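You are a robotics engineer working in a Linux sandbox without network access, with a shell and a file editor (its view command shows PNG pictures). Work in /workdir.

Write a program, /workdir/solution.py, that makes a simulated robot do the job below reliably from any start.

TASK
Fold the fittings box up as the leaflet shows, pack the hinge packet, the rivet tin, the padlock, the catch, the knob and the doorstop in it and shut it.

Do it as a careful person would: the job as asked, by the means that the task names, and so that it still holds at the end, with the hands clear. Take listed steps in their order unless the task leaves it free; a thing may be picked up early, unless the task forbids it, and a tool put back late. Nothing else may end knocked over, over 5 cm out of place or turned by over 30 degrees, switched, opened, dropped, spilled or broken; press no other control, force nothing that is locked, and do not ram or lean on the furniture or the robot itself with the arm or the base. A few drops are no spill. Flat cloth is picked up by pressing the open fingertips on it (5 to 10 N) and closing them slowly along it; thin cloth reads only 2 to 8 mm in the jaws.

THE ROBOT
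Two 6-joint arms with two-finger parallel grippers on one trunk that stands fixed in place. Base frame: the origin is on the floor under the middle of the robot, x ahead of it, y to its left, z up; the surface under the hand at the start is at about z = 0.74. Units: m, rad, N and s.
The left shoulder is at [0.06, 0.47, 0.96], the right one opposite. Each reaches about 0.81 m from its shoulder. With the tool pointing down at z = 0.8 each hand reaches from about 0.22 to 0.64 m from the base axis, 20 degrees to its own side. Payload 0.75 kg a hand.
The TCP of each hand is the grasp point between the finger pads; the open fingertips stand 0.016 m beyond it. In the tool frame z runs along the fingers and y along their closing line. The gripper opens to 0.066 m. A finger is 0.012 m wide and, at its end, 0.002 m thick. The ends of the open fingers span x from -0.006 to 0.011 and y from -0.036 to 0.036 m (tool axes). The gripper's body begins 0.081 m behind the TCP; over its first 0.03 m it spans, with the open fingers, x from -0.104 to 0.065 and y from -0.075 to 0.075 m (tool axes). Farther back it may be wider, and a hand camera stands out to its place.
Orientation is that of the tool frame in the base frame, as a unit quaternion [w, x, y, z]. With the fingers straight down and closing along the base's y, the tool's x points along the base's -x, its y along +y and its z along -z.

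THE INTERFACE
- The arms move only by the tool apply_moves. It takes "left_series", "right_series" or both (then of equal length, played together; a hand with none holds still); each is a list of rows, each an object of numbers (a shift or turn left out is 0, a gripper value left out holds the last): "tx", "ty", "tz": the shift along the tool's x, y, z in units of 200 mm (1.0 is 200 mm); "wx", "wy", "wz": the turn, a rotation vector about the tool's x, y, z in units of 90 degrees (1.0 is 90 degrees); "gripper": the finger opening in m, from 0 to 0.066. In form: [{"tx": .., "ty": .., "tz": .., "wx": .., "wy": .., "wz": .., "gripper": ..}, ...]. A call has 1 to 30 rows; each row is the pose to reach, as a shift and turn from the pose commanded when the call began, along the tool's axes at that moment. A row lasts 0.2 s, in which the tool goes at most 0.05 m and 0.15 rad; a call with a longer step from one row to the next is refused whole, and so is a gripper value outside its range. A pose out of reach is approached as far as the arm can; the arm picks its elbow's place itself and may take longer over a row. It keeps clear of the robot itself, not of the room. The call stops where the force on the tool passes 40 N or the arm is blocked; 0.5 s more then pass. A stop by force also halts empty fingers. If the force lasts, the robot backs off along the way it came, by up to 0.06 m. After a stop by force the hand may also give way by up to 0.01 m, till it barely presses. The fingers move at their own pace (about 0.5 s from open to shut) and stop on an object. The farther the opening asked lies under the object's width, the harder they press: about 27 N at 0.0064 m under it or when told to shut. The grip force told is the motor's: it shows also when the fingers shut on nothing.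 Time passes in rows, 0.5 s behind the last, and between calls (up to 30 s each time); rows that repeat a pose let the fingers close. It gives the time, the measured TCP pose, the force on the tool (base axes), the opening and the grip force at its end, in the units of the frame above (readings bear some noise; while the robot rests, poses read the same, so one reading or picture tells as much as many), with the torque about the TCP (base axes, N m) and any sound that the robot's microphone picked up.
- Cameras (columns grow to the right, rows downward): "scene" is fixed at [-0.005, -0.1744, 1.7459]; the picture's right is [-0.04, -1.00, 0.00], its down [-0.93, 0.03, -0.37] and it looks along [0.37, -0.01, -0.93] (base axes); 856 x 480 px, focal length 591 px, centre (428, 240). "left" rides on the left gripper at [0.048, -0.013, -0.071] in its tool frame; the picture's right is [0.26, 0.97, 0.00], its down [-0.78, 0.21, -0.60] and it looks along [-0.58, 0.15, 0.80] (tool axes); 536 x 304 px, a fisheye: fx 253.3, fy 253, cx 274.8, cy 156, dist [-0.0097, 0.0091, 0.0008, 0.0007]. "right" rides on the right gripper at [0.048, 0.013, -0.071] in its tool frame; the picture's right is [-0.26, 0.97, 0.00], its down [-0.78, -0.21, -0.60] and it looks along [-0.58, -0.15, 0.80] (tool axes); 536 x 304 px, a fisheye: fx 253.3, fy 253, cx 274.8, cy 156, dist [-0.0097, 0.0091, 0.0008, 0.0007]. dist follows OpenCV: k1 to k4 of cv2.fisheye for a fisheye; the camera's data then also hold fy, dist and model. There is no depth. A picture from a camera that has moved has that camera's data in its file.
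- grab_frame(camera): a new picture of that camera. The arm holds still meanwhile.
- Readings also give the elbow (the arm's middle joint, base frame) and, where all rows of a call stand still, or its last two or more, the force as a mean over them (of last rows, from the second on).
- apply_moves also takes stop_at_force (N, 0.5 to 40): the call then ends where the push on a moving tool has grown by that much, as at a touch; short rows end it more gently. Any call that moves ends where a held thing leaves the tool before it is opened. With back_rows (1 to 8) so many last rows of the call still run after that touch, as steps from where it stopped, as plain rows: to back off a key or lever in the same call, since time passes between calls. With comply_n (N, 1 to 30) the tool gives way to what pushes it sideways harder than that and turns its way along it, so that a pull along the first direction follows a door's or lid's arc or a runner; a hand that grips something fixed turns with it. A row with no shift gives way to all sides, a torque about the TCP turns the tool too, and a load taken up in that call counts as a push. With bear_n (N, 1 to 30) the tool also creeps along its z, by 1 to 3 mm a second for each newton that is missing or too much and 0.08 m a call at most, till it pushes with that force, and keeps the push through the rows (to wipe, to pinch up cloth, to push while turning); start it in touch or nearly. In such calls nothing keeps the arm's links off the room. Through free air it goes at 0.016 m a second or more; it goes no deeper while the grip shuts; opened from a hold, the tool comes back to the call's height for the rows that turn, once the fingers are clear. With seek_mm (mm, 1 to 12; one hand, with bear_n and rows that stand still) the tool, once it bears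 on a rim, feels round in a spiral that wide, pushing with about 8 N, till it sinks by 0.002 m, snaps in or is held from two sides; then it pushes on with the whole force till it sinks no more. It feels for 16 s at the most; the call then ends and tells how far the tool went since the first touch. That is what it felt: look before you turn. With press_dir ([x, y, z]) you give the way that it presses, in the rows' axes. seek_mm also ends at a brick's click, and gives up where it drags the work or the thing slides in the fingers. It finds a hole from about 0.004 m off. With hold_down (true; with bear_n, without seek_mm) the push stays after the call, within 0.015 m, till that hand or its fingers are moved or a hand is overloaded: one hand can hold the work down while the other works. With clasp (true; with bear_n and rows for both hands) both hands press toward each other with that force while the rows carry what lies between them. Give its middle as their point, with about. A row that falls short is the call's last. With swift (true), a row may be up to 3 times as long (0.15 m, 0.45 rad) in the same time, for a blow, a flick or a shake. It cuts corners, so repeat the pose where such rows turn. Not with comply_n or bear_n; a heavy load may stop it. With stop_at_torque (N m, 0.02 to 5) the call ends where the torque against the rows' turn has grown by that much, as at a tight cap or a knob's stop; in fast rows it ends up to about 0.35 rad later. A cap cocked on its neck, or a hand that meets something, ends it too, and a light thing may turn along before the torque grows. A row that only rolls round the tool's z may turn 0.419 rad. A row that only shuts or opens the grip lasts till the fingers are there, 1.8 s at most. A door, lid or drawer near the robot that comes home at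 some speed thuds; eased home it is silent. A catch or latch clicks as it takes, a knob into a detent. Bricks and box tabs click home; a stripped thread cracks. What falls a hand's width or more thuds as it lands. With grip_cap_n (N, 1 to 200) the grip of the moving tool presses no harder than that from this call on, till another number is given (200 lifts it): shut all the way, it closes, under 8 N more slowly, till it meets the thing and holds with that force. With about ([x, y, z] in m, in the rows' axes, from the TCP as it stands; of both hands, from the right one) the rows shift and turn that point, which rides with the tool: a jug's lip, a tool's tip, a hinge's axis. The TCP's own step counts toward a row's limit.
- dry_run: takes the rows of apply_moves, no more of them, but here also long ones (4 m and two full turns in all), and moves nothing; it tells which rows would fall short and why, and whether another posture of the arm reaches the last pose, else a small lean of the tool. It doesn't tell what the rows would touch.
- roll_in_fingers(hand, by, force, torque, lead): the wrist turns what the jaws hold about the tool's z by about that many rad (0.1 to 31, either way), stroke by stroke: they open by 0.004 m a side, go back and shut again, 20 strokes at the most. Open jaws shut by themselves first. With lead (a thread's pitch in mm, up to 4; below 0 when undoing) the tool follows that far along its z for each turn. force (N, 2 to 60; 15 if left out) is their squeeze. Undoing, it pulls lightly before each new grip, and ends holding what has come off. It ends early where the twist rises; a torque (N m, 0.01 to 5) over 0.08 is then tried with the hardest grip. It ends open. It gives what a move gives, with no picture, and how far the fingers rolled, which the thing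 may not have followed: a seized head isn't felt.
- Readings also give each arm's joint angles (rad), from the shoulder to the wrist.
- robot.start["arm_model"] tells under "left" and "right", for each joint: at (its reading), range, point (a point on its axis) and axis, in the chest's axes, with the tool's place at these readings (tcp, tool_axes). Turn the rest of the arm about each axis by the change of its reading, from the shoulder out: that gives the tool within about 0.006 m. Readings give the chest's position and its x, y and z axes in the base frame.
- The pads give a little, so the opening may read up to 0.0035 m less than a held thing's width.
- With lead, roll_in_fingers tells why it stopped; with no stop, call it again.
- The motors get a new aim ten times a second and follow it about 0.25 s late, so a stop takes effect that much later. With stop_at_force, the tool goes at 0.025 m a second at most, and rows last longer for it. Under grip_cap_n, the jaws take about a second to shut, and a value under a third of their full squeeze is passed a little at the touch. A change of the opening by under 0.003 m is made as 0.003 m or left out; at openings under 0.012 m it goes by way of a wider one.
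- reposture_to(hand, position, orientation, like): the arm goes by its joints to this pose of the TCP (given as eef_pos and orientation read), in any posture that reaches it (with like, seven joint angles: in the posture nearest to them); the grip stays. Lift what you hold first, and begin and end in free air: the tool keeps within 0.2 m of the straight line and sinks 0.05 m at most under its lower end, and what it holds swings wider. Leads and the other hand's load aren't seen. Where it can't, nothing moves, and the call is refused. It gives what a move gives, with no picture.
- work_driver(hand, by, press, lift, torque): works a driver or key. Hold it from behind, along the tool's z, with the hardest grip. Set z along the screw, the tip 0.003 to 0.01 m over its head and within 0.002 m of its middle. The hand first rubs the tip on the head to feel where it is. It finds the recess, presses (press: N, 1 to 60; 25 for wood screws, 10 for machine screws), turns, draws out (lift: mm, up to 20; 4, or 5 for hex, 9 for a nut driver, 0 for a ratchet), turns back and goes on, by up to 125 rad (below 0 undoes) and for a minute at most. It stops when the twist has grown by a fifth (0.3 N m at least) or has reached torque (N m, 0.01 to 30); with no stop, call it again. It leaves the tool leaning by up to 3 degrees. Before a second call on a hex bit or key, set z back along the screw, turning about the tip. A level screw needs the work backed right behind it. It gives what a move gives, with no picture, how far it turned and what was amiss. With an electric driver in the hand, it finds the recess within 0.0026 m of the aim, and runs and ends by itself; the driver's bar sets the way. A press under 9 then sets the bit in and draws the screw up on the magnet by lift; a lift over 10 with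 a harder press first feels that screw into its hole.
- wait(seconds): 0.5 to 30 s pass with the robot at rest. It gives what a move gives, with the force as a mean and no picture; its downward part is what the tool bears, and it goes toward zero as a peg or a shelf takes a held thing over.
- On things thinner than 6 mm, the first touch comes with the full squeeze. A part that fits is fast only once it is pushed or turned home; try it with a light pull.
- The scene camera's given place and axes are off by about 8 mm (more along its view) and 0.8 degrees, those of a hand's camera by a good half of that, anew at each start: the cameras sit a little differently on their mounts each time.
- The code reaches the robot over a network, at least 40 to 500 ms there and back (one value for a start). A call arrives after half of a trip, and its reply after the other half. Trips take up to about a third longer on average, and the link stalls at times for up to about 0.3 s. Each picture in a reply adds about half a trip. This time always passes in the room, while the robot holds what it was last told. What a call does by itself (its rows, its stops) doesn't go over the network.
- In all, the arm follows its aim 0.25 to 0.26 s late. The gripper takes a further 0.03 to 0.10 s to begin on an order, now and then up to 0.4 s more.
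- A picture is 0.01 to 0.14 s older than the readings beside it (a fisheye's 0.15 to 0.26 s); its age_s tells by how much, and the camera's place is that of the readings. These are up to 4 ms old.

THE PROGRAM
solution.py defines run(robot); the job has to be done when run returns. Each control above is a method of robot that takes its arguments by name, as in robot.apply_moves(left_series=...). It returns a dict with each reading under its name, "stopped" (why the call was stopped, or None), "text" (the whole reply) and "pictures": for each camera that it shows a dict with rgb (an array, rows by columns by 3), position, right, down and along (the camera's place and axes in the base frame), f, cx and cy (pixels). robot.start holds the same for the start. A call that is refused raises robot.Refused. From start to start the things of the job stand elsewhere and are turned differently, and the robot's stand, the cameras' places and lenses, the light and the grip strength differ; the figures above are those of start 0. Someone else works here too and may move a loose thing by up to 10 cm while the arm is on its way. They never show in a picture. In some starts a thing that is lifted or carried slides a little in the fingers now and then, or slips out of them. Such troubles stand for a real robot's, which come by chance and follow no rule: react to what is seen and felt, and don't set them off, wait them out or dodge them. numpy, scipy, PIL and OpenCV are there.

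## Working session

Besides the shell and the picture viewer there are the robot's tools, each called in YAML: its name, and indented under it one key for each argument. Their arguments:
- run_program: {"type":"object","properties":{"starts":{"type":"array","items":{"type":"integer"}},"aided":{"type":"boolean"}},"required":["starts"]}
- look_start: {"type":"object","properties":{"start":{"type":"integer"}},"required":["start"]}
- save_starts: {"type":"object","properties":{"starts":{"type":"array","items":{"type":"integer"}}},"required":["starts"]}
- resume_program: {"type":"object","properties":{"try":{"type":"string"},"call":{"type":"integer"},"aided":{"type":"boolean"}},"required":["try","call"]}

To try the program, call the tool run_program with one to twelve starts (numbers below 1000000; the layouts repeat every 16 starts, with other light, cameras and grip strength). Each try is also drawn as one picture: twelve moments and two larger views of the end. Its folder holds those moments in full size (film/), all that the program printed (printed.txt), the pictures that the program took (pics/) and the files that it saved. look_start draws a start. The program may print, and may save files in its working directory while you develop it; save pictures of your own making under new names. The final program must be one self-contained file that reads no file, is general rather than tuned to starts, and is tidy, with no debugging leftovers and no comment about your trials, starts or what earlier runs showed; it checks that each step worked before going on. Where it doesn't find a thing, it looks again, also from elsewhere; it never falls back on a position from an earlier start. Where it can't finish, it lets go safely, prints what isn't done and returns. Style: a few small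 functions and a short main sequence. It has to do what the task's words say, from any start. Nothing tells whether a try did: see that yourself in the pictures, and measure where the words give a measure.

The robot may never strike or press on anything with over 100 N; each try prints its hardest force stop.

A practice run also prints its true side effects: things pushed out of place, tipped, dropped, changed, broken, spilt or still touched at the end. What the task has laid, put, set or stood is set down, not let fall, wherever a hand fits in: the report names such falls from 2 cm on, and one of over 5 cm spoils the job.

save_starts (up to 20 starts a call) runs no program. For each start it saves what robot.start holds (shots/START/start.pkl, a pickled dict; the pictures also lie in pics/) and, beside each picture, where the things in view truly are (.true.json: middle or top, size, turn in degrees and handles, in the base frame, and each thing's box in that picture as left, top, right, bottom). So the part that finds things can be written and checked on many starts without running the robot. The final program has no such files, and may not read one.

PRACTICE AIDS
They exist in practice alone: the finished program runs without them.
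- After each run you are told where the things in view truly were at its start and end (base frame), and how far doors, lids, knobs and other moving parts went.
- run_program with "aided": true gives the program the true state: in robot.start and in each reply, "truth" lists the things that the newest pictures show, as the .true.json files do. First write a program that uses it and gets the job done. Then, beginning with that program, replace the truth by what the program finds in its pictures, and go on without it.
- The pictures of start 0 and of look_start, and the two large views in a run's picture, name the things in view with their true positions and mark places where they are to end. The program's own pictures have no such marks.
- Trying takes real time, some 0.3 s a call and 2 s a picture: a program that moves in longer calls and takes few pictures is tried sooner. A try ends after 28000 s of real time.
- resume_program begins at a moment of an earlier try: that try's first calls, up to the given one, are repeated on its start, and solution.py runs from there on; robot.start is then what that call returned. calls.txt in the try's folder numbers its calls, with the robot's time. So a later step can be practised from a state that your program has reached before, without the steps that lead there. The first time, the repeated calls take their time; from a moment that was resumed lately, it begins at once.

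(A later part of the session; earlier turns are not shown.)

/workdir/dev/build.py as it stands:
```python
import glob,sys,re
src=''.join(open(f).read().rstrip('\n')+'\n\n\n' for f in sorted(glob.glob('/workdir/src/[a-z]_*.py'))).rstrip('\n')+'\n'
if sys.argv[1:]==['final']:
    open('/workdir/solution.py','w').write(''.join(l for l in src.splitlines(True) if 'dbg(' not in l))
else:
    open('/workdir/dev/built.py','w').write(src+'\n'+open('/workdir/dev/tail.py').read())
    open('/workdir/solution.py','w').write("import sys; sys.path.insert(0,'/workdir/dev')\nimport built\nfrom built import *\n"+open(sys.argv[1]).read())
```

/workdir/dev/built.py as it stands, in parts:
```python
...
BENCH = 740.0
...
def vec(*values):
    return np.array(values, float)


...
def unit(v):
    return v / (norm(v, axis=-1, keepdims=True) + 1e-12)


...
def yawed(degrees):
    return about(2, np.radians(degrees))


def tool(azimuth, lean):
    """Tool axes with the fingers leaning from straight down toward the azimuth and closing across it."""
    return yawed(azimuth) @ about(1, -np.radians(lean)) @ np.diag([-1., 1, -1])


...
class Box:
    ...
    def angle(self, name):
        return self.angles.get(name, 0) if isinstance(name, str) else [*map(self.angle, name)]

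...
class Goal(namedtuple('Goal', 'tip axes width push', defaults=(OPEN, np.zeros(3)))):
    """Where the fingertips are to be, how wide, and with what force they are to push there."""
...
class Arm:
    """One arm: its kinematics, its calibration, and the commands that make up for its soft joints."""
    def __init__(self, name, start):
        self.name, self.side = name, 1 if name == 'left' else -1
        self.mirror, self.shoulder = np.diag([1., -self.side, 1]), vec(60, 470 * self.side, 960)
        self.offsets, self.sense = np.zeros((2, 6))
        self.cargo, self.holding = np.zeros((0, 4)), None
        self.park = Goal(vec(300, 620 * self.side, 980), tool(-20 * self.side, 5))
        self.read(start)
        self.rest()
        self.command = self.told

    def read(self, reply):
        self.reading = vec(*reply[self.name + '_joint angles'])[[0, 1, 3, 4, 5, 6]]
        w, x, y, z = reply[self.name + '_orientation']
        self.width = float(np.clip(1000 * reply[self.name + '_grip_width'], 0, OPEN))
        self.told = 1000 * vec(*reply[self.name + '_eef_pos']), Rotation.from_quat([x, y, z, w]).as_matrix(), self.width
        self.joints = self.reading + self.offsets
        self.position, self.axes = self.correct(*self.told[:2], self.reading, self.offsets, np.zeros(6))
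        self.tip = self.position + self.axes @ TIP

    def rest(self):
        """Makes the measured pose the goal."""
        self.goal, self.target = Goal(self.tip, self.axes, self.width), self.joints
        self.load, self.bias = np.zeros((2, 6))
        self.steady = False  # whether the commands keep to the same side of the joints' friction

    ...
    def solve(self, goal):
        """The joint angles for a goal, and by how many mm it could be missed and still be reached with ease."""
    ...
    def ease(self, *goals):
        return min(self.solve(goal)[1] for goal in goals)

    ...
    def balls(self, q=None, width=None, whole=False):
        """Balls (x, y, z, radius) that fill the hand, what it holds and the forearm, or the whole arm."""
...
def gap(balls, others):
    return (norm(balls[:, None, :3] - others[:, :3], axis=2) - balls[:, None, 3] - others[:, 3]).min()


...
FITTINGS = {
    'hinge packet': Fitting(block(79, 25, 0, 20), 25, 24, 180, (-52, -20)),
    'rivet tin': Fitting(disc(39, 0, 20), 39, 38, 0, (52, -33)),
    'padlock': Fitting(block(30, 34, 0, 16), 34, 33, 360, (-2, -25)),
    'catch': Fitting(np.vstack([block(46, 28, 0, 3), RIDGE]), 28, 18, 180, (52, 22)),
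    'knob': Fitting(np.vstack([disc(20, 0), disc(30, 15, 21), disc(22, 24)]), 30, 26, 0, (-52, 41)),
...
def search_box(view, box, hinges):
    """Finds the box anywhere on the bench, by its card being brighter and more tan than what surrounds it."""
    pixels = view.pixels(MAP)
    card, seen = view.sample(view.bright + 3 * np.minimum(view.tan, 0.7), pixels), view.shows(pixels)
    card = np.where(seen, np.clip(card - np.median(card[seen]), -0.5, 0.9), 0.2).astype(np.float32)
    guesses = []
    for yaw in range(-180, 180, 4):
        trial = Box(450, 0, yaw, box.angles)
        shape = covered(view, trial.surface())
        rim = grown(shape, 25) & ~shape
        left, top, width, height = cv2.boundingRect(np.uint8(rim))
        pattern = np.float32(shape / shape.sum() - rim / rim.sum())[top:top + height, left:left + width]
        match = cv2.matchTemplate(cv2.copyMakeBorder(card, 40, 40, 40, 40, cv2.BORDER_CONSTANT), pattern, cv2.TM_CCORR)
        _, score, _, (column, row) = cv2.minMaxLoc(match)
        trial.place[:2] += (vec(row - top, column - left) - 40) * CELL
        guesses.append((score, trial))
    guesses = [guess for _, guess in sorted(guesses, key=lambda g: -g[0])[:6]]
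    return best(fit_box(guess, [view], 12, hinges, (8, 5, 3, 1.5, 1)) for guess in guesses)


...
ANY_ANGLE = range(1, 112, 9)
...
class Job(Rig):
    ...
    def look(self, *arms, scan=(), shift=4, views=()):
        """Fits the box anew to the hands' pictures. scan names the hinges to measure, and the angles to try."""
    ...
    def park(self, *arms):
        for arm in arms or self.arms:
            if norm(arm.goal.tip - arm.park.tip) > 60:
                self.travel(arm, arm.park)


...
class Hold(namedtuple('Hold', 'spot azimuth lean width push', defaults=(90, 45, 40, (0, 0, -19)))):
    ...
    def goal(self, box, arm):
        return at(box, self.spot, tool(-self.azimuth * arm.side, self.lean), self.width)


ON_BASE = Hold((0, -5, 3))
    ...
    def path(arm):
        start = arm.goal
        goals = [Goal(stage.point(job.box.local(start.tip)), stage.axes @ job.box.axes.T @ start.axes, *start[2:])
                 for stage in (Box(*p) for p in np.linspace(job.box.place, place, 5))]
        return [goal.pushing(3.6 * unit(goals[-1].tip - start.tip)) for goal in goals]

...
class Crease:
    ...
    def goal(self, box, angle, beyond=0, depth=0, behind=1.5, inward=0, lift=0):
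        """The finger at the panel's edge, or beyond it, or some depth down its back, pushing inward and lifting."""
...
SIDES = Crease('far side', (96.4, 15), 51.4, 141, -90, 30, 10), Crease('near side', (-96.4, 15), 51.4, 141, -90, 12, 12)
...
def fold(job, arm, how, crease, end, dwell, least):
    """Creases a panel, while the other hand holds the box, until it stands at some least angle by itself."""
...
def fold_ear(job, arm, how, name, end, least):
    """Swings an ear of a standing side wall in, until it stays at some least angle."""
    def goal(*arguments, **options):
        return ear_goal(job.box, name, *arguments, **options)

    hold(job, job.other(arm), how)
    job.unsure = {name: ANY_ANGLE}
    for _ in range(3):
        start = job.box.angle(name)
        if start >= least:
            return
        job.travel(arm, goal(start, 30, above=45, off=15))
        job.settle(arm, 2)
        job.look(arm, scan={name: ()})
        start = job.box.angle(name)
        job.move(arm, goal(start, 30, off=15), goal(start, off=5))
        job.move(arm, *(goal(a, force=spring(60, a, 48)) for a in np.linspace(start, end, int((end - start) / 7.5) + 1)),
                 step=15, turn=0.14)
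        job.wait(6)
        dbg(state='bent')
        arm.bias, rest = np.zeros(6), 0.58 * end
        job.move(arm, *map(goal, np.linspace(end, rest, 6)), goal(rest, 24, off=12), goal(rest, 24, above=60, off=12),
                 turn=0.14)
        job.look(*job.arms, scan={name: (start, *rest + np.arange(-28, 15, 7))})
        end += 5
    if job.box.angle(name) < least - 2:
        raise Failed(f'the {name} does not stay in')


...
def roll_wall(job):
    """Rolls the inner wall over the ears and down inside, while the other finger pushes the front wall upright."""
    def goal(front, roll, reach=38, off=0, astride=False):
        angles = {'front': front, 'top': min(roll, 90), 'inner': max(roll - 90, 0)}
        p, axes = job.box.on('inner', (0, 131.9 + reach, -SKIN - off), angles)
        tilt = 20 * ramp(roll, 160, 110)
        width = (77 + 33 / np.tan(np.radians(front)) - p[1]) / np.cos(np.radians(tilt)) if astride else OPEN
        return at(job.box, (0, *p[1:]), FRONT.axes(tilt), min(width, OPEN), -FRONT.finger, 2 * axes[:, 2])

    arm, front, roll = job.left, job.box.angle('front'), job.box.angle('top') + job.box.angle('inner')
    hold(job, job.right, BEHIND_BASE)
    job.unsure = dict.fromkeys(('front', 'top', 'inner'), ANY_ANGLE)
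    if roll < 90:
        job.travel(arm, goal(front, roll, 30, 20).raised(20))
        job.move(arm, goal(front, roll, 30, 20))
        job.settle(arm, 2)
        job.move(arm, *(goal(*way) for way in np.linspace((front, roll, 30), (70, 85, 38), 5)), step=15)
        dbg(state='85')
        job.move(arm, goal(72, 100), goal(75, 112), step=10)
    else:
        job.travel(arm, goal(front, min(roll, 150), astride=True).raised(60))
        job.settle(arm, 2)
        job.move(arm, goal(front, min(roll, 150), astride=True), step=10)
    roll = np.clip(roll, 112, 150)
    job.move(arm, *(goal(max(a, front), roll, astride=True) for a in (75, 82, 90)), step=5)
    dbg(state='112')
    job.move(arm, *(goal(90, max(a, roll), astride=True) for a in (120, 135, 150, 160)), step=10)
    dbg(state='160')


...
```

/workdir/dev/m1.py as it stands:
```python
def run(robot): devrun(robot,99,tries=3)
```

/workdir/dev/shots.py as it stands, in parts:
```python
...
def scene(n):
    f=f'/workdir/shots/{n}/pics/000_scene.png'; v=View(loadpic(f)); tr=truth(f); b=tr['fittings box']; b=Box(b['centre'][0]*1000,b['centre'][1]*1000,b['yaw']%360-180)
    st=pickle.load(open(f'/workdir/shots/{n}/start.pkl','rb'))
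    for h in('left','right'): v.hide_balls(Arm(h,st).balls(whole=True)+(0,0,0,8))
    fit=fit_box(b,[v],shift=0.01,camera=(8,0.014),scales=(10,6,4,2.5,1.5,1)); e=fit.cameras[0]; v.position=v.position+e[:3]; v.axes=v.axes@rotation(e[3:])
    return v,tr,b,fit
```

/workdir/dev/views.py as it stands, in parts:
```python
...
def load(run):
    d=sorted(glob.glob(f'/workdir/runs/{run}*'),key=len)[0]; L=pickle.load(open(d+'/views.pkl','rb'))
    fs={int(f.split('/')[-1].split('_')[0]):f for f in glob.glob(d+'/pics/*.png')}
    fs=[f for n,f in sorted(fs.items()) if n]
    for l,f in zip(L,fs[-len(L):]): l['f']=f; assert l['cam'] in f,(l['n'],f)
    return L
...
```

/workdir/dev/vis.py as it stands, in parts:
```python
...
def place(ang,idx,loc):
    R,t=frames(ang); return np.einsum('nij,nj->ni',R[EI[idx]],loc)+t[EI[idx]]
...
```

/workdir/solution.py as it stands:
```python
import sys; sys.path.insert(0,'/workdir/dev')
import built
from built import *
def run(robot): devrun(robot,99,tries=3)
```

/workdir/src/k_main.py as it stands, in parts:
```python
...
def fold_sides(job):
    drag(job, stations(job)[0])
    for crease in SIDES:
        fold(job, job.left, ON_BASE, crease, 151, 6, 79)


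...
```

```bash
cd /workdir; python3 dev/build.py dev/m1.py; cat > dev/t8.py <<'E'
import sys; sys.path.insert(0,'/workdir/dev')
from built import *
import json,glob,pickle
start=pickle.load(open('/workdir/shots/0/start.pkl','rb'))
cams={}
for f in glob.glob('/workdir/runs/*/pics/000_scene.json')+glob.glob('/workdir/shots/*/pics/*scene.json'):
    if 'true' in f: continue
    m=re.search(r'start(\d+)|shots/(\d+)',f); n=int(m.group(1) or m.group(2))
    cams[n]=vec(*json.load(open(f))['position'])*1000
# where things lie
pts=[]
for f in glob.glob('/workdir/shots/*/pics/*scene*.true.json'):
    for t in json.load(open(f)) if isinstance(json.load(open(f)),list) else json.load(open(f))['things']:
        if t['name'] in FITTINGS or t['name']=='fittings box': pts.append((t['name'],*np.array(t['centre'][:2])*1000))
P=np.array([p[1:] for p in pts if p[0]!='fittings box']); print('items',P.min(0),P.max(0),np.percentile(P,[2,98],axis=0))
P=np.array([p[1:] for p in pts if p[0]=='fittings box']); print('box',P.min(0),P.max(0))
ROI=vec(*product(range(250,640,20),range(-580,581,20),[BENCH]))
def hidden(cam,balls):
    rays=unit(ROI-cam); c=balls[:,:3]-cam
    return (norm(np.cross(rays[:,None],c),axis=2)<balls[:,3]*1.15).any(1)
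for n,cam in sorted(cams.items()):
    out=[]
    for name in('left','right'):
        arm=Arm(name,start)
        h0=hidden(cam,arm.balls(arm.solve(arm.park)[0],66,True))
        if h0.mean()<0.04: continue
        res=[]
        for hd,r,z in product(range(-30,131,20),(240,330,420),(950,1050)):
            g=Goal(vec(60+r*np.cos(np.radians(hd)),arm.side*(470+r*np.sin(np.radians(hd))),z),tool(hd*arm.side,5))
            q,e=arm.solve(g)
            if e>0: h=hidden(cam,arm.balls(q,66,True)); res.append((round(h.mean()*100,1),round((h&h0).mean()*100,1),hd,r,z))
        print(n,np.round(cam),name,round(h0.mean()*100,1),sorted(res)[:2],'<=90',sorted(r for r in res if r[2]<=90 and r[3]<300)[:1],'comp',sorted((r for r in res if r[2]<=50),key=lambda r:r[1])[:1])
E
python3 dev/t8.py | sed 's/np.float64//g'
```

```text
items [ 250. -533.] [715. 446.] [[ 270.7 -529. ]
 [ 688.3  433. ]]
box [ 349. -166.] [480. 196.]
37 [  42.  803. 1674.] left 28.5 [((0.0), (0.0), 90, 240, 950), ((0.0), (0.0), 90, 240, 1050)] <=90 [((0.0), (0.0), 90, 240, 950)] comp [((37.8), (3.6), -30, 330, 1050)]
45 [  84. -693. 1869.] right 10.1 [((0.0), (0.0), 70, 240, 950), ((0.0), (0.0), 70, 240, 1050)] <=90 [((0.0), (0.0), 70, 240, 950)] comp [((14.4), (0.0), -30, 240, 1050)]
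50 [-482.  586. 1501.] left 25.3 [((23.7), (23.6), -10, 420, 950), ((24.0), (23.8), -10, 420, 1050)] <=90 [((24.9), (23.3), -30, 240, 1050)] comp [((24.6), (20.4), 50, 420, 950)]
61 [ 200. -613. 1497.] right 8.9 [((0.0), (0.0), 70, 240, 950), ((0.0), (0.0), 70, 240, 1050)] <=90 [((0.0), (0.0), 70, 240, 950)] comp [((16.7), (0.0), -30, 240, 950)]
62 [ -58.  683. 1916.] left 15.3 [((0.0), (0.0), 110, 420, 950), ((0.0), (0.0), 110, 420, 1050)] <=90 [((2.5), (1.5), 90, 240, 950)] comp [((17.8), (2.7), -30, 240, 1050)]
63 [-139. -914. 2162.] right 17.7 [((0.0), (0.0), 110, 420, 950), ((0.0), (0.0), 110, 420, 1050)] <=90 [((3.2), (2.1), 90, 240, 950)] comp [((15.8), (2.7), -30, 240, 1050)]
72 [-293. -780. 2259.] right 18.0 [((0.0), (0.0), 130, 420, 950), ((0.0), (0.0), 130, 420, 1050)] <=90 [((9.0), (5.8), 90, 240, 950)] comp [((12.5), (5.8), -30, 240, 950)]
75 [-293. -941. 2062.] right 29.8 [((1.3), (1.3), 130, 420, 950), ((1.9), (1.9), 130, 420, 1050)] <=90 [((17.8), (12.7), -30, 240, 950)] comp [((22.3), (11.3), -30, 240, 1050)]
209 [ 154. -704. 1405.] right 57.4 [((0.0), (0.0), 70, 240, 950), ((0.0), (0.0), 90, 240, 950)] <=90 [((0.0), (0.0), 70, 240, 950)] comp [((10.2), (6.9), 50, 240, 950)]
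225 [-138.  829. 2243.] left 14.0 [((0.0), (0.0), 110, 420, 950), ((0.0), (0.0), 110, 420, 1050)] <=90 [((1.8), (0.9), 90, 240, 950)] comp [((13.3), (1.9), -30, 240, 1050)]
1000 [ -77. -436. 1621.] right 13.1 [((0.0), (0.0), 130, 420, 950), ((0.0), (0.0), 130, 420, 1050)] <=90 [((10.8), (9.7), 50, 240, 950)] comp [((4.8), (4.8), 50, 420, 950)]
1004 [  93. -775. 1682.] right 20.7 [((0.0), (0.0), 90, 240, 950), ((0.0), (0.0), 90, 240, 1050)] <=90 [((0.0), (0.0), 90, 240, 950)] comp [((28.6), (0.6), -30, 240, 1050)]
```

```bash
cd /workdir; python3 - <<'E'
import glob,cv2,numpy as np
ims=[]
for n in (37,50,62,63,72,209,225,1004,61):
    f=(glob.glob(f'runs/*_start{n}/pics/000_scene.png')+glob.glob(f'shots/{n}/pics/*scene.png'))[0]
    im=cv2.resize(cv2.imread(f),(642,360),interpolation=cv2.INTER_AREA); cv2.putText(im,str(n),(5,25),0,0.9,(0,255,255),2); ims.append(im)
cv2.imwrite('tmp/a.png',np.vstack([np.hstack(ims[i:i+3]) for i in (0,3,6)]))
E
```

```text
(no output)
```

View /workdir/tmp/a.png

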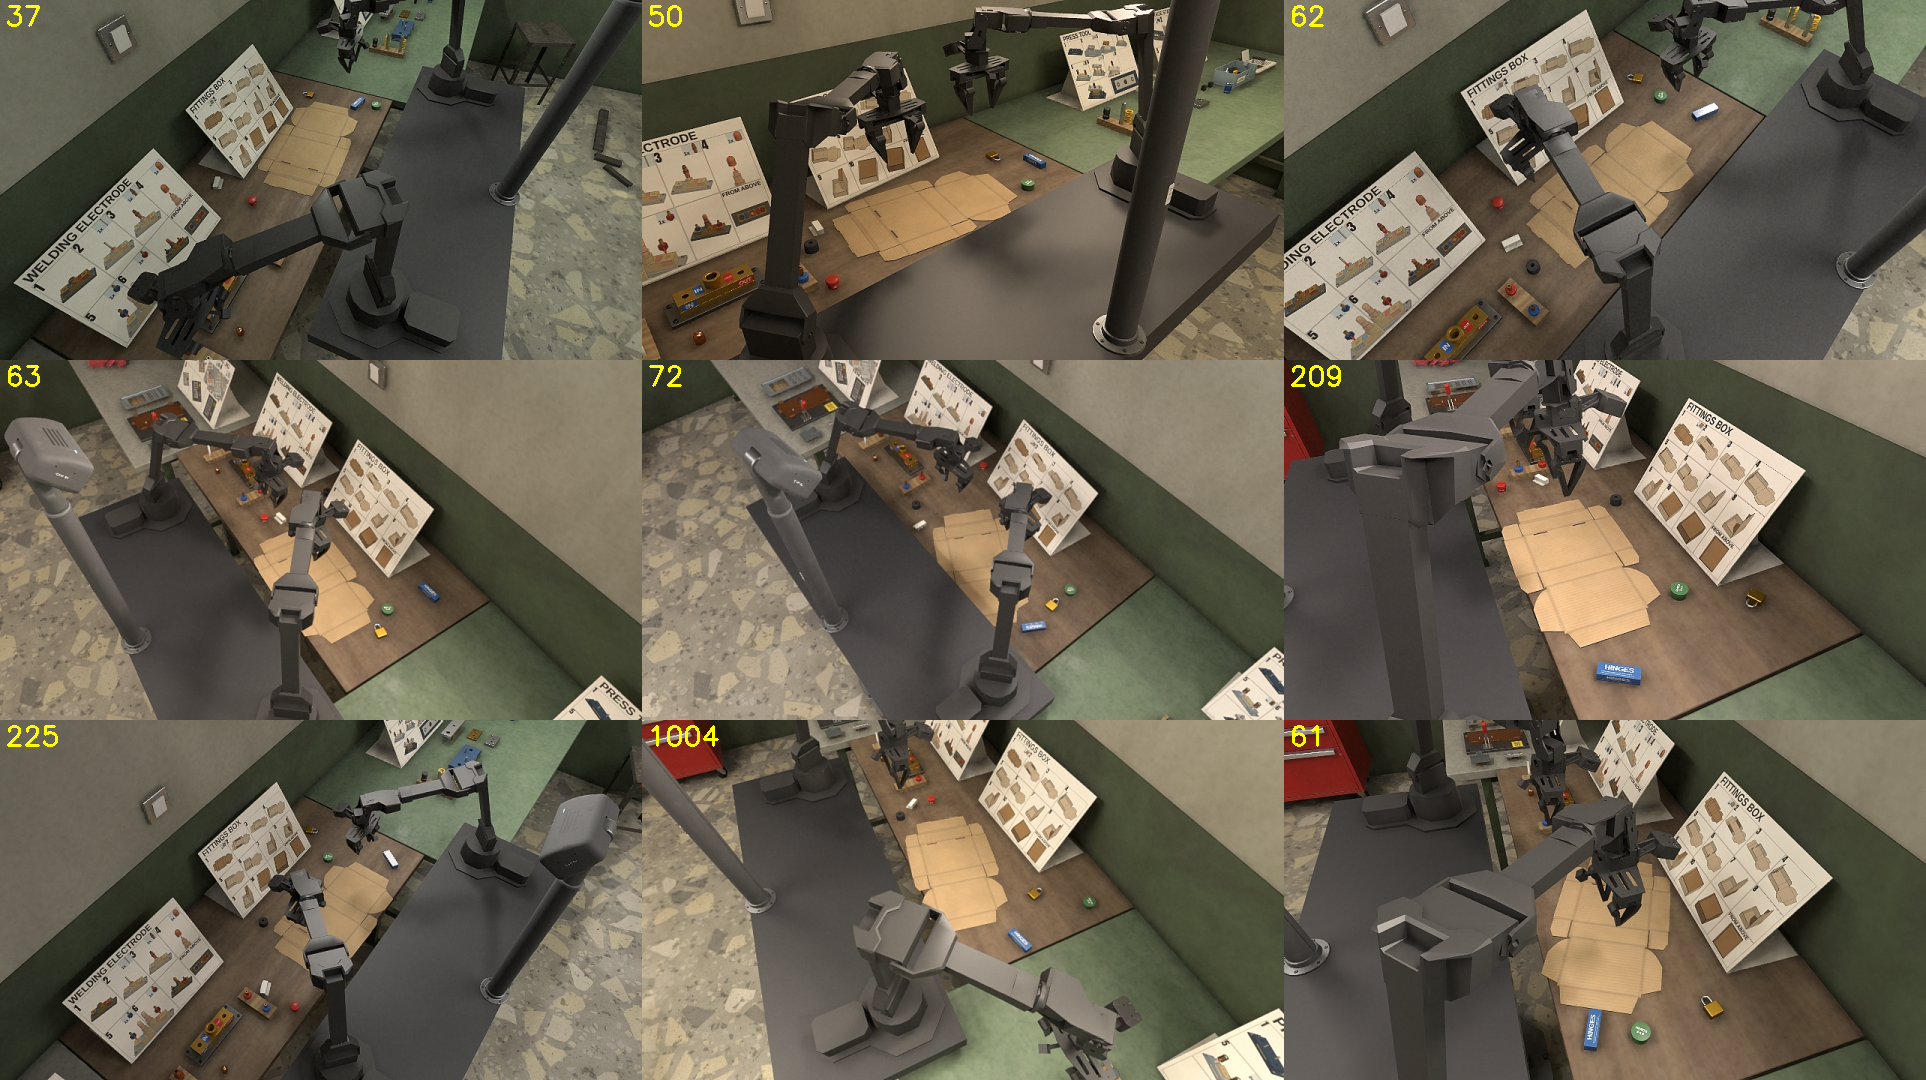

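```bash
cd /workdir; for r in runs/085_* runs/088_*; do echo "$(basename $r): $(awk '/==== step 2 /{p=1} /==== step 3 /{p=0} p' $r/log.txt | grep 'state bent\|look lr bend' | sed -E 's/.*state bent \[[^]]*\]/B/; s/.*look lr bend [0-9.]* \[[^]]*\] \[[^]]*\]/L/; s/ l\[.*//; s/ [fn]be=[-0-9/]*//g' | tr '\n' '|' | cut -c1-230)"; done; echo; for r in runs/085_*; do echo "$(basename $r): $(grep 'state 85\|state 112\|state 160' $r/log.txt | sed -E 's/^[0-9]* t[0-9]* state //; s/\[[^]]*\] F/F/; s/ l\[.*//; s/ [fn]be=[-0-9/]*//g' | tr '\n' '|' | cut -c1-250)"; done
```

```text
085_start1000: B fs=139 ffe=-9|L fs=80/81 ffe=-5/-1|B fs=81 ns=147 nfe=-28|L ns=87/86 nfe=-5/-13|
085_start1004: B fs=137 ffe=-5|L fs=81/80 ffe=-5/-1|B fs=80 ns=147 nfe=-28|L ns=86/86 nfe=-5/-13|
085_start48: B fs=138 ffe=-8|L fs=81/81 ffe=-5/-0|B fs=81 ns=146 nfe=-27|L ns=87/86 nfe=-5/-12|
085_start49: B fs=138 ffe=-7|L fs=82/81 ffe=-5/-1|B fs=81 ns=147 nfe=-29|L ns=87/86 nfe=-5/-12|
085_start50: 
085_start51: B fs=139 ffe=-9|L fs=81/82 ffe=-5/-0|B fs=81 ns=141 nfe=-13|L ns=83/82 nfe=-5/-0|
085_start53: B fs=138 ffe=-8|L fs=83/82 ffe=-6/-1|B fs=81 ns=147 nfe=-28|L ns=87/86 nfe=-5/-13|
085_start55: B fs=137 ffe=-5|L fs=81/80 ffe=-5/-1|B fs=80 ns=147 nfe=-28|L ns=86/86 nfe=-5/-12|
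085_start58: B fs=136 ffe=-3|L fs=79/80 ffe=-3/-1|B fs=80 ns=147 nfe=-30|L ns=86/86 nfe=-5/-13|
085_start61: B fs=138 ffe=-6|L fs=80/81 ffe=-5/-1|B fs=81 ns=147 nfe=-28|L ns=86/86 nfe=-5/-12|
085_start62: B fs=140 ffe=-12|L fs=80/82 ffe=-5/-0|B fs=82 ns=147 nfe=-30|L ns=86/86 nfe=-5/-13|
085_start63: B fs=138 ffe=-8|L fs=82/81 ffe=-5/-1|B fs=81 ns=144 nfe=-21|L ns=85/84 nfe=-5/-7|
088_start64: B fs=152 ffe=-48|L fs=88/88 ffe=-5/-23|B fs=87 ns=148 ffe=-23 nfe=-35|L ns=88/87 ffe=-5/-23 nfe=-5/-16|
088_start65: B fs=159 ffe=-72|L fs=92/91 ffe=-6/-36|B fs=90 ns=152 ffe=-36 nfe=-47|L ns=89/88 ffe=-6/-36 nfe=-5/-22|
088_start66: B fs=160 ffe=-74|L fs=93/93 ffe=-5/-40|B fs=93 ns=150 ffe=-40 nfe=-40|L ns=89/88 ffe=-6/-40 nfe=-5/-19|
088_start67: B fs=159 ffe=-73|L fs=93/92 ffe=-26/-37|B fs=92 ns=149 ffe=-37 nfe=-35|L ns=86/87 nfe=-5/-16|
088_start68: B fs=148 ffe=-31|L fs=84/86 ffe=-5/-14|B fs=86 ns=152 ffe=-14 nfe=-49|L ns=91/89 ffe=-5/-14 nfe=-5/-24|
088_start69: B fs=159 ffe=-72|L fs=91/91 ffe=-5/-36|B fs=91 ns=148 ffe=-36 nfe=-32|L ns=87/86 ffe=-5/-36 nfe=-5/-14|
088_start70: B fs=159 ffe=-71|L fs=91/91 ffe=-5/-35|B fs=91 ns=152 ffe=-35 nfe=-49|L ns=90/89 ffe=-5/-35 nfe=-5/-24|
088_start71: B fs=160 ffe=-75|L fs=93/93 ffe=-6/-40|B fs=92 ns=153 ffe=-40 nfe=-53|L ns=90/90 ffe=-5/-40 nfe=-5/-27|
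088_start72: B fs=159 ffe=-73|L fs=92/93 ffe=-5/-39|B fs=92 ns=152 ffe=-39 nfe=-47|L ns=90/89 ffe=-6/-39 nfe=-5/-23|
088_start73: B fs=159 ffe=-72|L fs=91/91 ffe=-5/-36|B fs=91 ns=149 ffe=-36 nfe=-39|L ns=88/87 ffe=-6/-36 nfe=-5/-18|
088_start74: B fs=150 ffe=-41|L fs=87/88 ffe=-5/-19|B fs=87 ns=152 ffe=-19 nfe=-48|L ns=90/89 ffe=-6/-19 nfe=-5/-24|
088_start75: 

085_start1000: 85 F=80 T=68 I=5 fs=77 ns=81 ffe=95 nfe=90|112 F=84 T=85 I=32 fs=77 ns=81 ffe=91 nfe=89|160 F=89 T=97 I=61 fs=90 ns=81 ffe=90 nfe=90|
085_start1004: 85 F=80 T=67 I=4 fs=75 ns=80 ffe=96 nfe=90|112 F=83 T=88 I=26 fs=90 ns=80 ffe=91 nfe=89|160 F=89 T=96 I=57 fs=90 ns=80 ffe=90 nfe=90|
085_start48: 85 F=79 T=68 I=5 fs=76 ns=81 ffe=94 nfe=88|112 F=85 T=93 I=16 fs=92 ns=89 ffe=98 nfe=91|160 F=89 T=98 I=62 fs=90 ns=89 ffe=90 nfe=90|
085_start49: 85 F=75 T=70 I=4 fs=76 ns=80 ffe=89 nfe=86|112 F=83 T=83 I=36 fs=76 ns=80 ffe=92 nfe=90|160 F=89 T=88 I=75 fs=76 ns=80 ffe=90 nfe=90|
085_start50: 
085_start51: 85 F=79 T=67 I=5 fs=75 ns=77 ffe=94 nfe=93|112 F=84 T=84 I=35 fs=75 ns=77 ffe=92 nfe=90|160 F=89 T=97 I=63 fs=75 ns=77 ffe=90 nfe=90|
085_start53: 85 F=74 T=69 I=4 fs=76 ns=80 ffe=88 nfe=86|112 F=82 T=82 I=36 fs=76 ns=80 ffe=90 nfe=90|160 F=89 T=87 I=77 fs=76 ns=80 ffe=90 nfe=90|
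085_start55: 85 F=78 T=71 I=5 fs=75 ns=80 ffe=96 nfe=90|112 F=84 T=92 I=13 fs=92 ns=80 ffe=104 nfe=89|160 F=89 T=89 I=74 fs=89 ns=80 ffe=90 nfe=90|
085_start58: 85 F=76 T=70 I=5 fs=74 ns=80 ffe=92 nfe=87|112 F=80 T=84 I=29 fs=74 ns=80 ffe=92 nfe=89|160 F=89 T=92 I=69 fs=74 ns=80 ffe=90 nfe=90|
085_start61: 85 F=79 T=68 I=4 fs=76 ns=80 ffe=94 nfe=89|112 F=84 T=88 I=27 fs=76 ns=80 ffe=89 nfe=89|160 F=89 T=97 I=59 fs=90 ns=80 ffe=90 nfe=90|
085_start62: 85 F=76 T=70 I=4 fs=76 ns=81 ffe=92 nfe=88|112 F=83 T=86 I=30 fs=76 ns=81 ffe=93 nfe=89|160 F=89 T=96 I=60 fs=76 ns=81 ffe=90 nfe=90|
085_start63: 85 F=76 T=66 I=4 fs=74 ns=80 ffe=90 nfe=86|112 F=84 T=93 I=10 fs=74 ns=80 ffe=106 nfe=98|160 F=90 T=36 I=89 fs=92 ns=80 ffe=104 nfe=90|112 F=79 T=56 I=59 fs=81 ns=83 ffe=112 nfe=88|160 F=86 T=6 I=109 fs=81 ns=83 ffe=112 nfe=89|
```

```bash
cd /workdir; python3 - <<'E'
def sub(p,a,b,n=1):
    s=open(p).read(); assert s.count(a)==n,(p,a,s.count(a)); open(p,'w').write(s.replace(a,b))
sub('src/k_main.py',"""    for crease in SIDES:
        fold(job, job.left, ON_BASE, crease, 151, 6, 79)
""","""    for crease, end in zip(SIDES, (154, 148)):  # any farther, and the ears would be bent back against the base
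        fold(job, job.left, ON_BASE, crease, end, 6, 78)
""")
sub('src/i_fold.py',"""    job.unsure = {name: ANY_ANGLE}
    for _ in range(3):
        start = job.box.angle(name)""","""    job.unsure = {name: range(-44, 112, 9)}
    for _ in range(3):
        start = job.box.angle(name)""")
sub('src/i_fold.py',"job.look(arm, scan={name: ()})","job.look(arm, scan={name: (start, start - 14, start - 28)})")
sub('src/i_fold.py',"job.look(*job.arms, scan={name: (start, *rest + np.arange(-28, 15, 7))})\n        end += 5",
    "job.look(*job.arms, scan={name: (start, -20, -40, -60, *rest + np.arange(-28, 15, 7))})\n        end += 5")
sub('src/i_fold.py',"(70, 85, 38), 5)","(66, 87, 38), 5)")
sub('src/i_fold.py',"goal(72, 100), goal(75, 112)","goal(70, 102), goal(75, 112)")
sub('src/e_find.py',"    for yaw in range(-180, 180, 4):\n","    for yaw in box.place[2] + np.arange(-60, 60, 4) if box.angle('front') else range(-180, 180, 4):\n")
sub('src/d_arm.py',"""        self.park = Goal(vec(300, 620 * self.side, 980), tool(-20 * self.side, 5))
        self.read(start)
        self.rest()
        self.command = self.told
""","""        self.read(start)
        self.rest()
        self.command, self.park = self.told, self.aside(1000 * vec(*start['pictures']['scene']['position']))

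    def aside(self, eye):
        \"\"\"A pose out of the way, swung outward as far as it takes to let an eye see the bench.\"\"\"
        rays = unit(vec(*product(range(250, 660, 20), range(-560, 561, 20), [BENCH])) - eye)

        def hidden(goal):
            balls = self.balls(self.solve(goal)[0], whole=True)
            return (norm(np.cross(rays[:, None], balls[:, :3] - eye), axis=2) < 1.15 * balls[:, 3]).any(1).mean()

        poses = [Goal(self.shoulder + yawed(heading * self.side) @ (reach, 0, 20), tool((heading - 50) * self.side, 5))
                 for heading, reach in ((30, 280), (70, 250), (90, 280), (110, 330), (130, 380))]
        return poses[np.argmin([hidden(pose) + 0.015 * k for k, pose in enumerate(poses)])]
""")
E
python3 dev/build.py dev/m1.py; cat > dev/t9.py <<'E'
import sys; sys.path.insert(0,'/workdir/dev')
from built import *
import json,glob,pickle
start=pickle.load(open('/workdir/shots/0/start.pkl','rb')); print(start.keys(), start['pictures'].keys())
cams={}
for f in glob.glob('/workdir/runs/*/pics/000_scene.json')+glob.glob('/workdir/shots/*/pics/*scene.json'):
    if 'true' in f: continue
    m=re.search(r'start(\d+)|shots/(\d+)',f); n=int(m.group(1) or m.group(2))
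    cams[n]=json.load(open(f))['position']
for n,c in sorted(cams.items()):
    start['pictures']['scene']['position']=c
    for name in('left','right'):
        a=Arm(name,start)
        if a.park.tip[0]<290 or n==0: print(n,name,np.round(a.park.tip),np.round(a.solve(a.park)[0],2).tolist(),round(a.ease(a.park)),round(gap(a.balls(a.solve(a.park)[0],whole=True),vec((*vec(*c)*1000,0)))))
E
python3 dev/t9.py
```

```text
dict_keys(['stopped', 'text', 'time_s', 'left_eef_pos', 'left_orientation', 'left_wrist_force', 'left_moment', 'left_grip_width', 'left_finger_force', 'left_joint angles', 'left_elbow', 'right_eef_pos', 'right_orientation', 'right_wrist_force', 'right_moment', 'right_grip_width', 'right_finger_force', 'right_joint angles', 'right_elbow', 'chest position', 'chest axes', 'pictures', 'arm_model']) dict_keys(['scene', 'right', 'left'])
0 left [302. 610. 980.] [-0.57, -0.27, 2.07, 0.07, 1.29, -0.93] 245 734
0 right [ 302. -610.  980.] [-0.57, -0.27, 2.07, 0.07, 1.29, -0.93] 245 498
37 left [ 60. 750. 980.] [-1.61, -0.27, 2.07, 0.07, 1.29, -0.93] 245 435
41 right [ 146. -705.  980.] [-1.27, -0.37, 2.16, 0.07, 1.3, -0.94] 260 724
45 right [ 146. -705.  980.] [-1.27, -0.37, 2.16, 0.07, 1.3, -0.94] 260 591
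61 right [ 146. -705.  980.] [-1.27, -0.37, 2.16, 0.07, 1.3, -0.94] 260 238
62 left [-53. 780. 980.] [-1.96, -0.11, 1.9, 0.07, 1.29, -0.93] 206 622
63 right [ -53. -780.  980.] [-1.96, -0.11, 1.9, 0.07, 1.29, -0.93] 206 923
72 right [-184. -761.  980.] [-2.3, 0.05, 1.72, 0.07, 1.32, -0.92] 164 1002
75 right [-184. -761.  980.] [-2.3, 0.05, 1.72, 0.07, 1.32, -0.92] 164 853
209 right [ 146. -705.  980.] [-1.27, -0.37, 2.16, 0.07, 1.3, -0.94] 260 168
217 right [ 146. -705.  980.] [-1.27, -0.37, 2.16, 0.07, 1.3, -0.94] 260 737
225 left [ 60. 750. 980.] [-1.61, -0.27, 2.07, 0.07, 1.29, -0.93] 245 995
1000 right [-184. -761.  980.] [-2.3, 0.05, 1.72, 0.07, 1.32, -0.92] 164 324
1004 right [ 146. -705.  980.] [-1.27, -0.37, 2.16, 0.07, 1.3, -0.94] 260 447
```

run_program:
  starts: [75,63,72,76,77,78,79,80,81,82,83,84]
  aided: true

```text
start 75: the program ran to its end; ended at 1496 s after 793 calls; force stops 0; side effects: none; picture: runs/089_start75/film.png
truly, at the start (base frame, m): fittings box middle [0.389, -0.011, 0.741], turned 161.0 degrees; hinge packet middle [0.503, -0.385, 0.75], turned -13.0 degrees; fittings box inside top [0.389, -0.013, 0.743], turned 161.0 degrees; rivet tin middle [0.529, -0.194, 0.75], turned -176.0 degrees; padlock middle [0.6, -0.273, 0.748], turned 173.0 degrees; catch middle [0.41, 0.324, 0.748], turned -66.0 degrees; knob middle [0.413, 0.231, 0.752], turned -27.0 degrees; doorstop middle [0.582, 0.169, 0.751], turned 58.0 degrees; fittings box right front ear middle [0.307, 0.123, 0.741], turned to -0.0 degrees (shut 90.0, open 0.0); fittings box front wall middle [0.422, 0.083, 0.741], turned to -0.0 degrees (shut 90.0, open 0.0); fittings box wall top middle [0.432, 0.11, 0.741], turned to -0.0 degrees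 (shut 90.0, open 0.0); fittings box right side middle [0.274, 0.029, 0.741], turned to -0.0 degrees (shut 90.0, open 0.0); fittings box inner wall middle [0.441, 0.137, 0.741], turned to -0.0 degrees (shut 90.0, open 0.0); fittings box right back ear middle [0.241, -0.065, 0.741], turned to 0.0 degrees (shut 90.0, open 0.0); fittings box back wall middle [0.356, -0.106, 0.741], turned to -0.0 degrees (shut 90.0, open 0.0); fittings box right lid wing middle [0.219, -0.161, 0.741], turned to 0.0 degrees (shut 90.0, open 0.0)
truly, at the end (base frame, m): fittings box middle [0.381, 0.02, 0.741], turned -180.0 degrees; electrode cap middle [0.351, 0.695, 0.752], turned -90.0 degrees; blue hose tail middle [0.363, 0.475, 0.773], turned -90.0 degrees; water tube middle [0.363, 0.785, 0.783], turned -90.0 degrees; red hose tail middle [0.439, 0.475, 0.773], turned -90.0 degrees; leaflet middle [0.69, 0.63, 0.873], turned -90.0 degrees; flat hinge middle [0.331, 0.985, 0.759], turned -90.0 degrees
truly, parts that move: fittings box right front ear turns from 90 (shut) to 0 (open) degrees: -0 at the start, -22.8 to 139.4 on the way, 89.6 at the end; fittings box front wall turns from 90 (shut) to 0 (open) degrees: -0 at the start, -0.1 to 91.3 on the way, 89.4 at the end; fittings box wall top turns from 90 (shut) to 0 (open) degrees: -0 at the start, -1.5 to 98 on the way, 90.5 at the end; fittings box right side turns from 90 (shut) to 0 (open) degrees: -0 at the start, -0 to 144.4 on the way, 89.5 at the end; fittings box inner wall turns from 90 (shut) to 0 (open) degrees: -0 at the start, -1.2 to 109.3 on the way, 88.7 at the end; fittings box right back ear turns from 90 (shut) to 0 (open) degrees: 0 at the start, -22.7 to 147.3 on the way, 89.4 at the end; fittings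 box back wall turns from 90 (shut) to 0 (open) degrees: -0 at the start, -1 to 90.5 on the way, 87.5 at the end; fittings box right lid wing turns from 90 (shut) to 0 (open) degrees: 0 at the start, 0 to 172 on the way, 96.9 at the end
Trouble: the catch is out of reach
done

start 63: the program ran to its end; ended at 1661 s after 895 calls; force stops 1, the hardest at 40 N; side effects: none; picture: runs/089_start63/film.png
truly, at the start (base frame, m): fittings box middle [0.391, 0.016, 0.741], turned 178.0 degrees; hinge packet middle [0.687, -0.311, 0.75], turned -86.0 degrees; fittings box inside top [0.391, 0.014, 0.743], turned 178.0 degrees; rivet tin middle [0.525, -0.289, 0.75], turned -31.0 degrees; padlock middle [0.457, -0.334, 0.748], turned 78.0 degrees; catch middle [0.437, 0.267, 0.748], turned 96.0 degrees; knob middle [0.385, 0.297, 0.752], turned -76.0 degrees; doorstop middle [0.666, 0.284, 0.751], turned -121.0 degrees; fittings box front wall middle [0.395, 0.115, 0.741], turned to -0.0 degrees (shut 90.0, open 0.0); fittings box wall top middle [0.396, 0.144, 0.741], turned to -0.0 degrees (shut 90.0, open 0.0); fittings box right front ear middle [0.273, 0.12, 0.741], turned to -0.0 degrees (shut 90.0, open 0.0); fittings box inner wall middle [0.397, 0.172, 0.741], turned to -0.0 degrees (shut 90.0, open 0.0); fittings box right lid wing middle [0.272, -0.177, 0.741], turned to 0.0 degrees (shut 90.0, open 0.0); fittings box right side middle [0.269, 0.02, 0.741], turned to 0.0 degrees (shut 90.0, open 0.0); fittings box lid middle [0.383, -0.179, 0.741], turned to 0.0 degrees (shut 90.0, open 0.0); fittings box back wall middle [0.387, -0.084, 0.741], turned to -0.0 degrees (shut 90.0, open 0.0)
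truly, at the end (base frame, m): fittings box middle [0.388, 0.007, 0.741], turned 179.0 degrees; hinge packet middle [0.332, -0.015, 0.753], turned -91.0 degrees; fittings box inside top [0.388, 0.006, 0.743], turned 179.0 degrees; rivet tin middle [0.436, -0.034, 0.753], turned -22.0 degrees; padlock middle [0.382, -0.011, 0.751], turned 89.0 degrees; catch middle [0.433, 0.02, 0.751], turned 90.0 degrees; knob middle [0.333, 0.039, 0.755], turned -45.0 degrees; doorstop middle [0.666, 0.284, 0.751], turned -121.0 degrees; electrode cap middle [0.351, 0.645, 0.752], turned -90.0 degrees; water tube middle [0.363, 0.735, 0.783], turned -90.0 degrees; fittings box lid flap middle [0.382, -0.212, 0.878], turned to 64.2 degrees (shut 90.0, open 0.0); blue hose tail middle [0.363, 0.425, 0.773], turned -90.0 degrees; red hose tail middle [0.439, 0.425, 0.773], turned -90.0 degrees; fittings box lid middle [0.384, -0.162, 0.815], turned to -0.3 degrees (shut 90.0, open 0.0); fittings box right lid wing middle [0.294, -0.15, 0.832], turned to 96.9 degrees (shut 90.0, open 0.0); fittings box left lid wing middle [0.474, -0.155, 0.832], turned to 96.4 degrees (shut 90.0, open 0.0)
truly, parts that move: fittings box front wall turns from 90 (shut) to 0 (open) degrees: -0 at the start, -0 to 90.5 on the way, 89.5 at the end; fittings box wall top turns from 90 (shut) to 0 (open) degrees: -0 at the start, -0 to 97.7 on the way, 80.8 at the end; fittings box right front ear turns from 90 (shut) to 0 (open) degrees: -0 at the start, -22.2 to 136.7 on the way, 89.6 at the end; fittings box inner wall turns from 90 (shut) to 0 (open) degrees: -0 at the start, -1.6 to 109.3 on the way, 98.3 at the end; fittings box right lid wing turns from 90 (shut) to 0 (open) degrees: 0 at the start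, 0 to 172 on the way, 96.9 at the end; fittings box right side turns from 90 (shut) to 0 (open) degrees: 0 at the start, 0 to 144.2 on the way, 88.8 at the end; fittings box lid turns from 90 (shut) to 0 (open) degrees: 0 at the start, -6.9 to 12 on the way, -0.3 at the end; fittings box back wall turns from 90 (shut) to 0 (open) degrees: -0 at the start, -1.1 to 55.3 on the way, 37.8 at the end
Trouble: stopped in row 3 (right hand): the force on the tool passed its limit at 40 N (the readings are from after the stop); the commanded pose is now the measured one
Trouble: the doorstop was not found
Trouble: the doorstop was not found
Trouble: the doorstop was not found
stopped in step 11

start 72: the program ran to its end; ended at 1810 s after 811 calls; force stops 1, the hardest at 40 N; side effects: none; picture: runs/089_start72/film.png
truly, at the start (base frame, m): fittings box middle [0.349, -0.024, 0.741], turned 153.0 degrees; hinge packet middle [0.308, -0.38, 0.75], turned 151.0 degrees; fittings box inside top [0.349, -0.026, 0.743], turned 153.0 degrees; rivet tin middle [0.501, -0.356, 0.75], turned 149.0 degrees; padlock middle [0.422, -0.358, 0.748], turned 8.0 degrees; catch middle [0.25, 0.198, 0.748], turned 0.0 degrees; knob middle [0.633, 0.281, 0.752], turned -103.0 degrees; doorstop middle [0.295, 0.284, 0.751], turned 34.0 degrees; fittings box left back ear middle [0.413, -0.168, 0.741], turned to 0.0 degrees (shut 90.0, open 0.0); fittings box left lid wing middle [0.359, -0.251, 0.741], turned to 0.0 degrees (shut 90.0, open 0.0); fittings box back wall middle [0.304, -0.113, 0.741], turned to -0.0 degrees (shut 90.0, open 0.0); fittings box lid middle [0.261, -0.197, 0.741], turned to -0.0 degrees (shut 90.0, open 0.0); fittings box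 left side middle [0.458, -0.08, 0.741], turned to 0.0 degrees (shut 90.0, open 0.0); fittings box right front ear middle [0.286, 0.12, 0.741], turned to -0.0 degrees (shut 90.0, open 0.0); fittings box front wall middle [0.395, 0.065, 0.741], turned to -0.0 degrees (shut 90.0, open 0.0); fittings box wall top middle [0.408, 0.091, 0.741], turned to -0.0 degrees (shut 90.0, open 0.0)
truly, at the end (base frame, m): fittings box middle [0.387, 0.045, 0.741], turned 179.0 degrees; hinge packet middle [0.334, 0.026, 0.753], turned 90.0 degrees; fittings box inside top [0.387, 0.044, 0.743], turned 179.0 degrees; rivet tin middle [0.439, 0.006, 0.753], turned 177.0 degrees; padlock middle [0.386, 0.03, 0.751], turned 88.0 degrees; catch middle [0.43, 0.062, 0.751], turned 89.0 degrees; knob middle [0.633, 0.281, 0.752], turned -103.0 degrees; doorstop middle [0.251, 0.323, 0.751], turned 37.0 degrees; water tube middle [0.313, 0.685, 0.783], turned -90.0 degrees; electrode cap middle [0.301, 0.595, 0.752], turned -90.0 degrees; blue hose tail middle [0.313, 0.375, 0.773], turned -90.0 degrees; red hose tail middle [0.389, 0.375, 0.773], turned -90.0 degrees; flat hinge middle [0.281, 0.885, 0.759], turned -90.0 degrees; leaflet middle [0.64, 0.53, 0.873], turned -90.0 degrees; tabbed flap middle [0.151, 0.885, 0.764], turned -90.0 degrees
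truly, parts that move: fittings box left back ear turns from 90 (shut) to 0 (open) degrees: 0 at the start, -16.3 to 153.1 on the way, 89.9 at the end; fittings box left lid wing turns from 90 (shut) to 0 (open) degrees: 0 at the start, 0 to 172 on the way, 98.5 at the end; fittings box back wall turns from 90 (shut) to 0 (open) degrees: -0 at the start, -1 to 55.3 on the way, 37.8 at the end; fittings box lid turns from 90 (shut) to 0 (open) degrees: -0 at the start, -6.7 to 11.6 on the way, -0 at the end; fittings box left side turns from 90 (shut) to 0 (open) degrees: 0 at the start, 0 to 142.1 on the way, 89.2 at the end; fittings box right front ear turns from 90 (shut) to 0 (open) degrees: -0 at the start, -27.9 to 137.1 on the way, 89.6 at the end; fittings box front wall turns from 90 (shut) to 0 (open) degrees: -0 at the start, -0.1 to 90.7 on the way, 89.4 at the end; fittings box wall top turns from 90 (shut) to 0 (open) degrees: -0 at the start, -0.2 to 97.8 on the way, 91.1 at the end
Trouble: no way is clear
Trouble: stopped in row 1 (right hand): the force on the tool passed its limit at 40 N (the readings are from after the stop); the commanded pose is now the measured one
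Trouble: the back wall does not stay up
Trouble: the knob is out of reach
Trouble: the knob is out of reach
Trouble: the knob is out of reach
stopped in step 11

start 76: the program ran to its end; ended at 1173 s after 668 calls; force stops 1, the hardest at 40 N; side effects: none; picture: runs/089_start76/film.png
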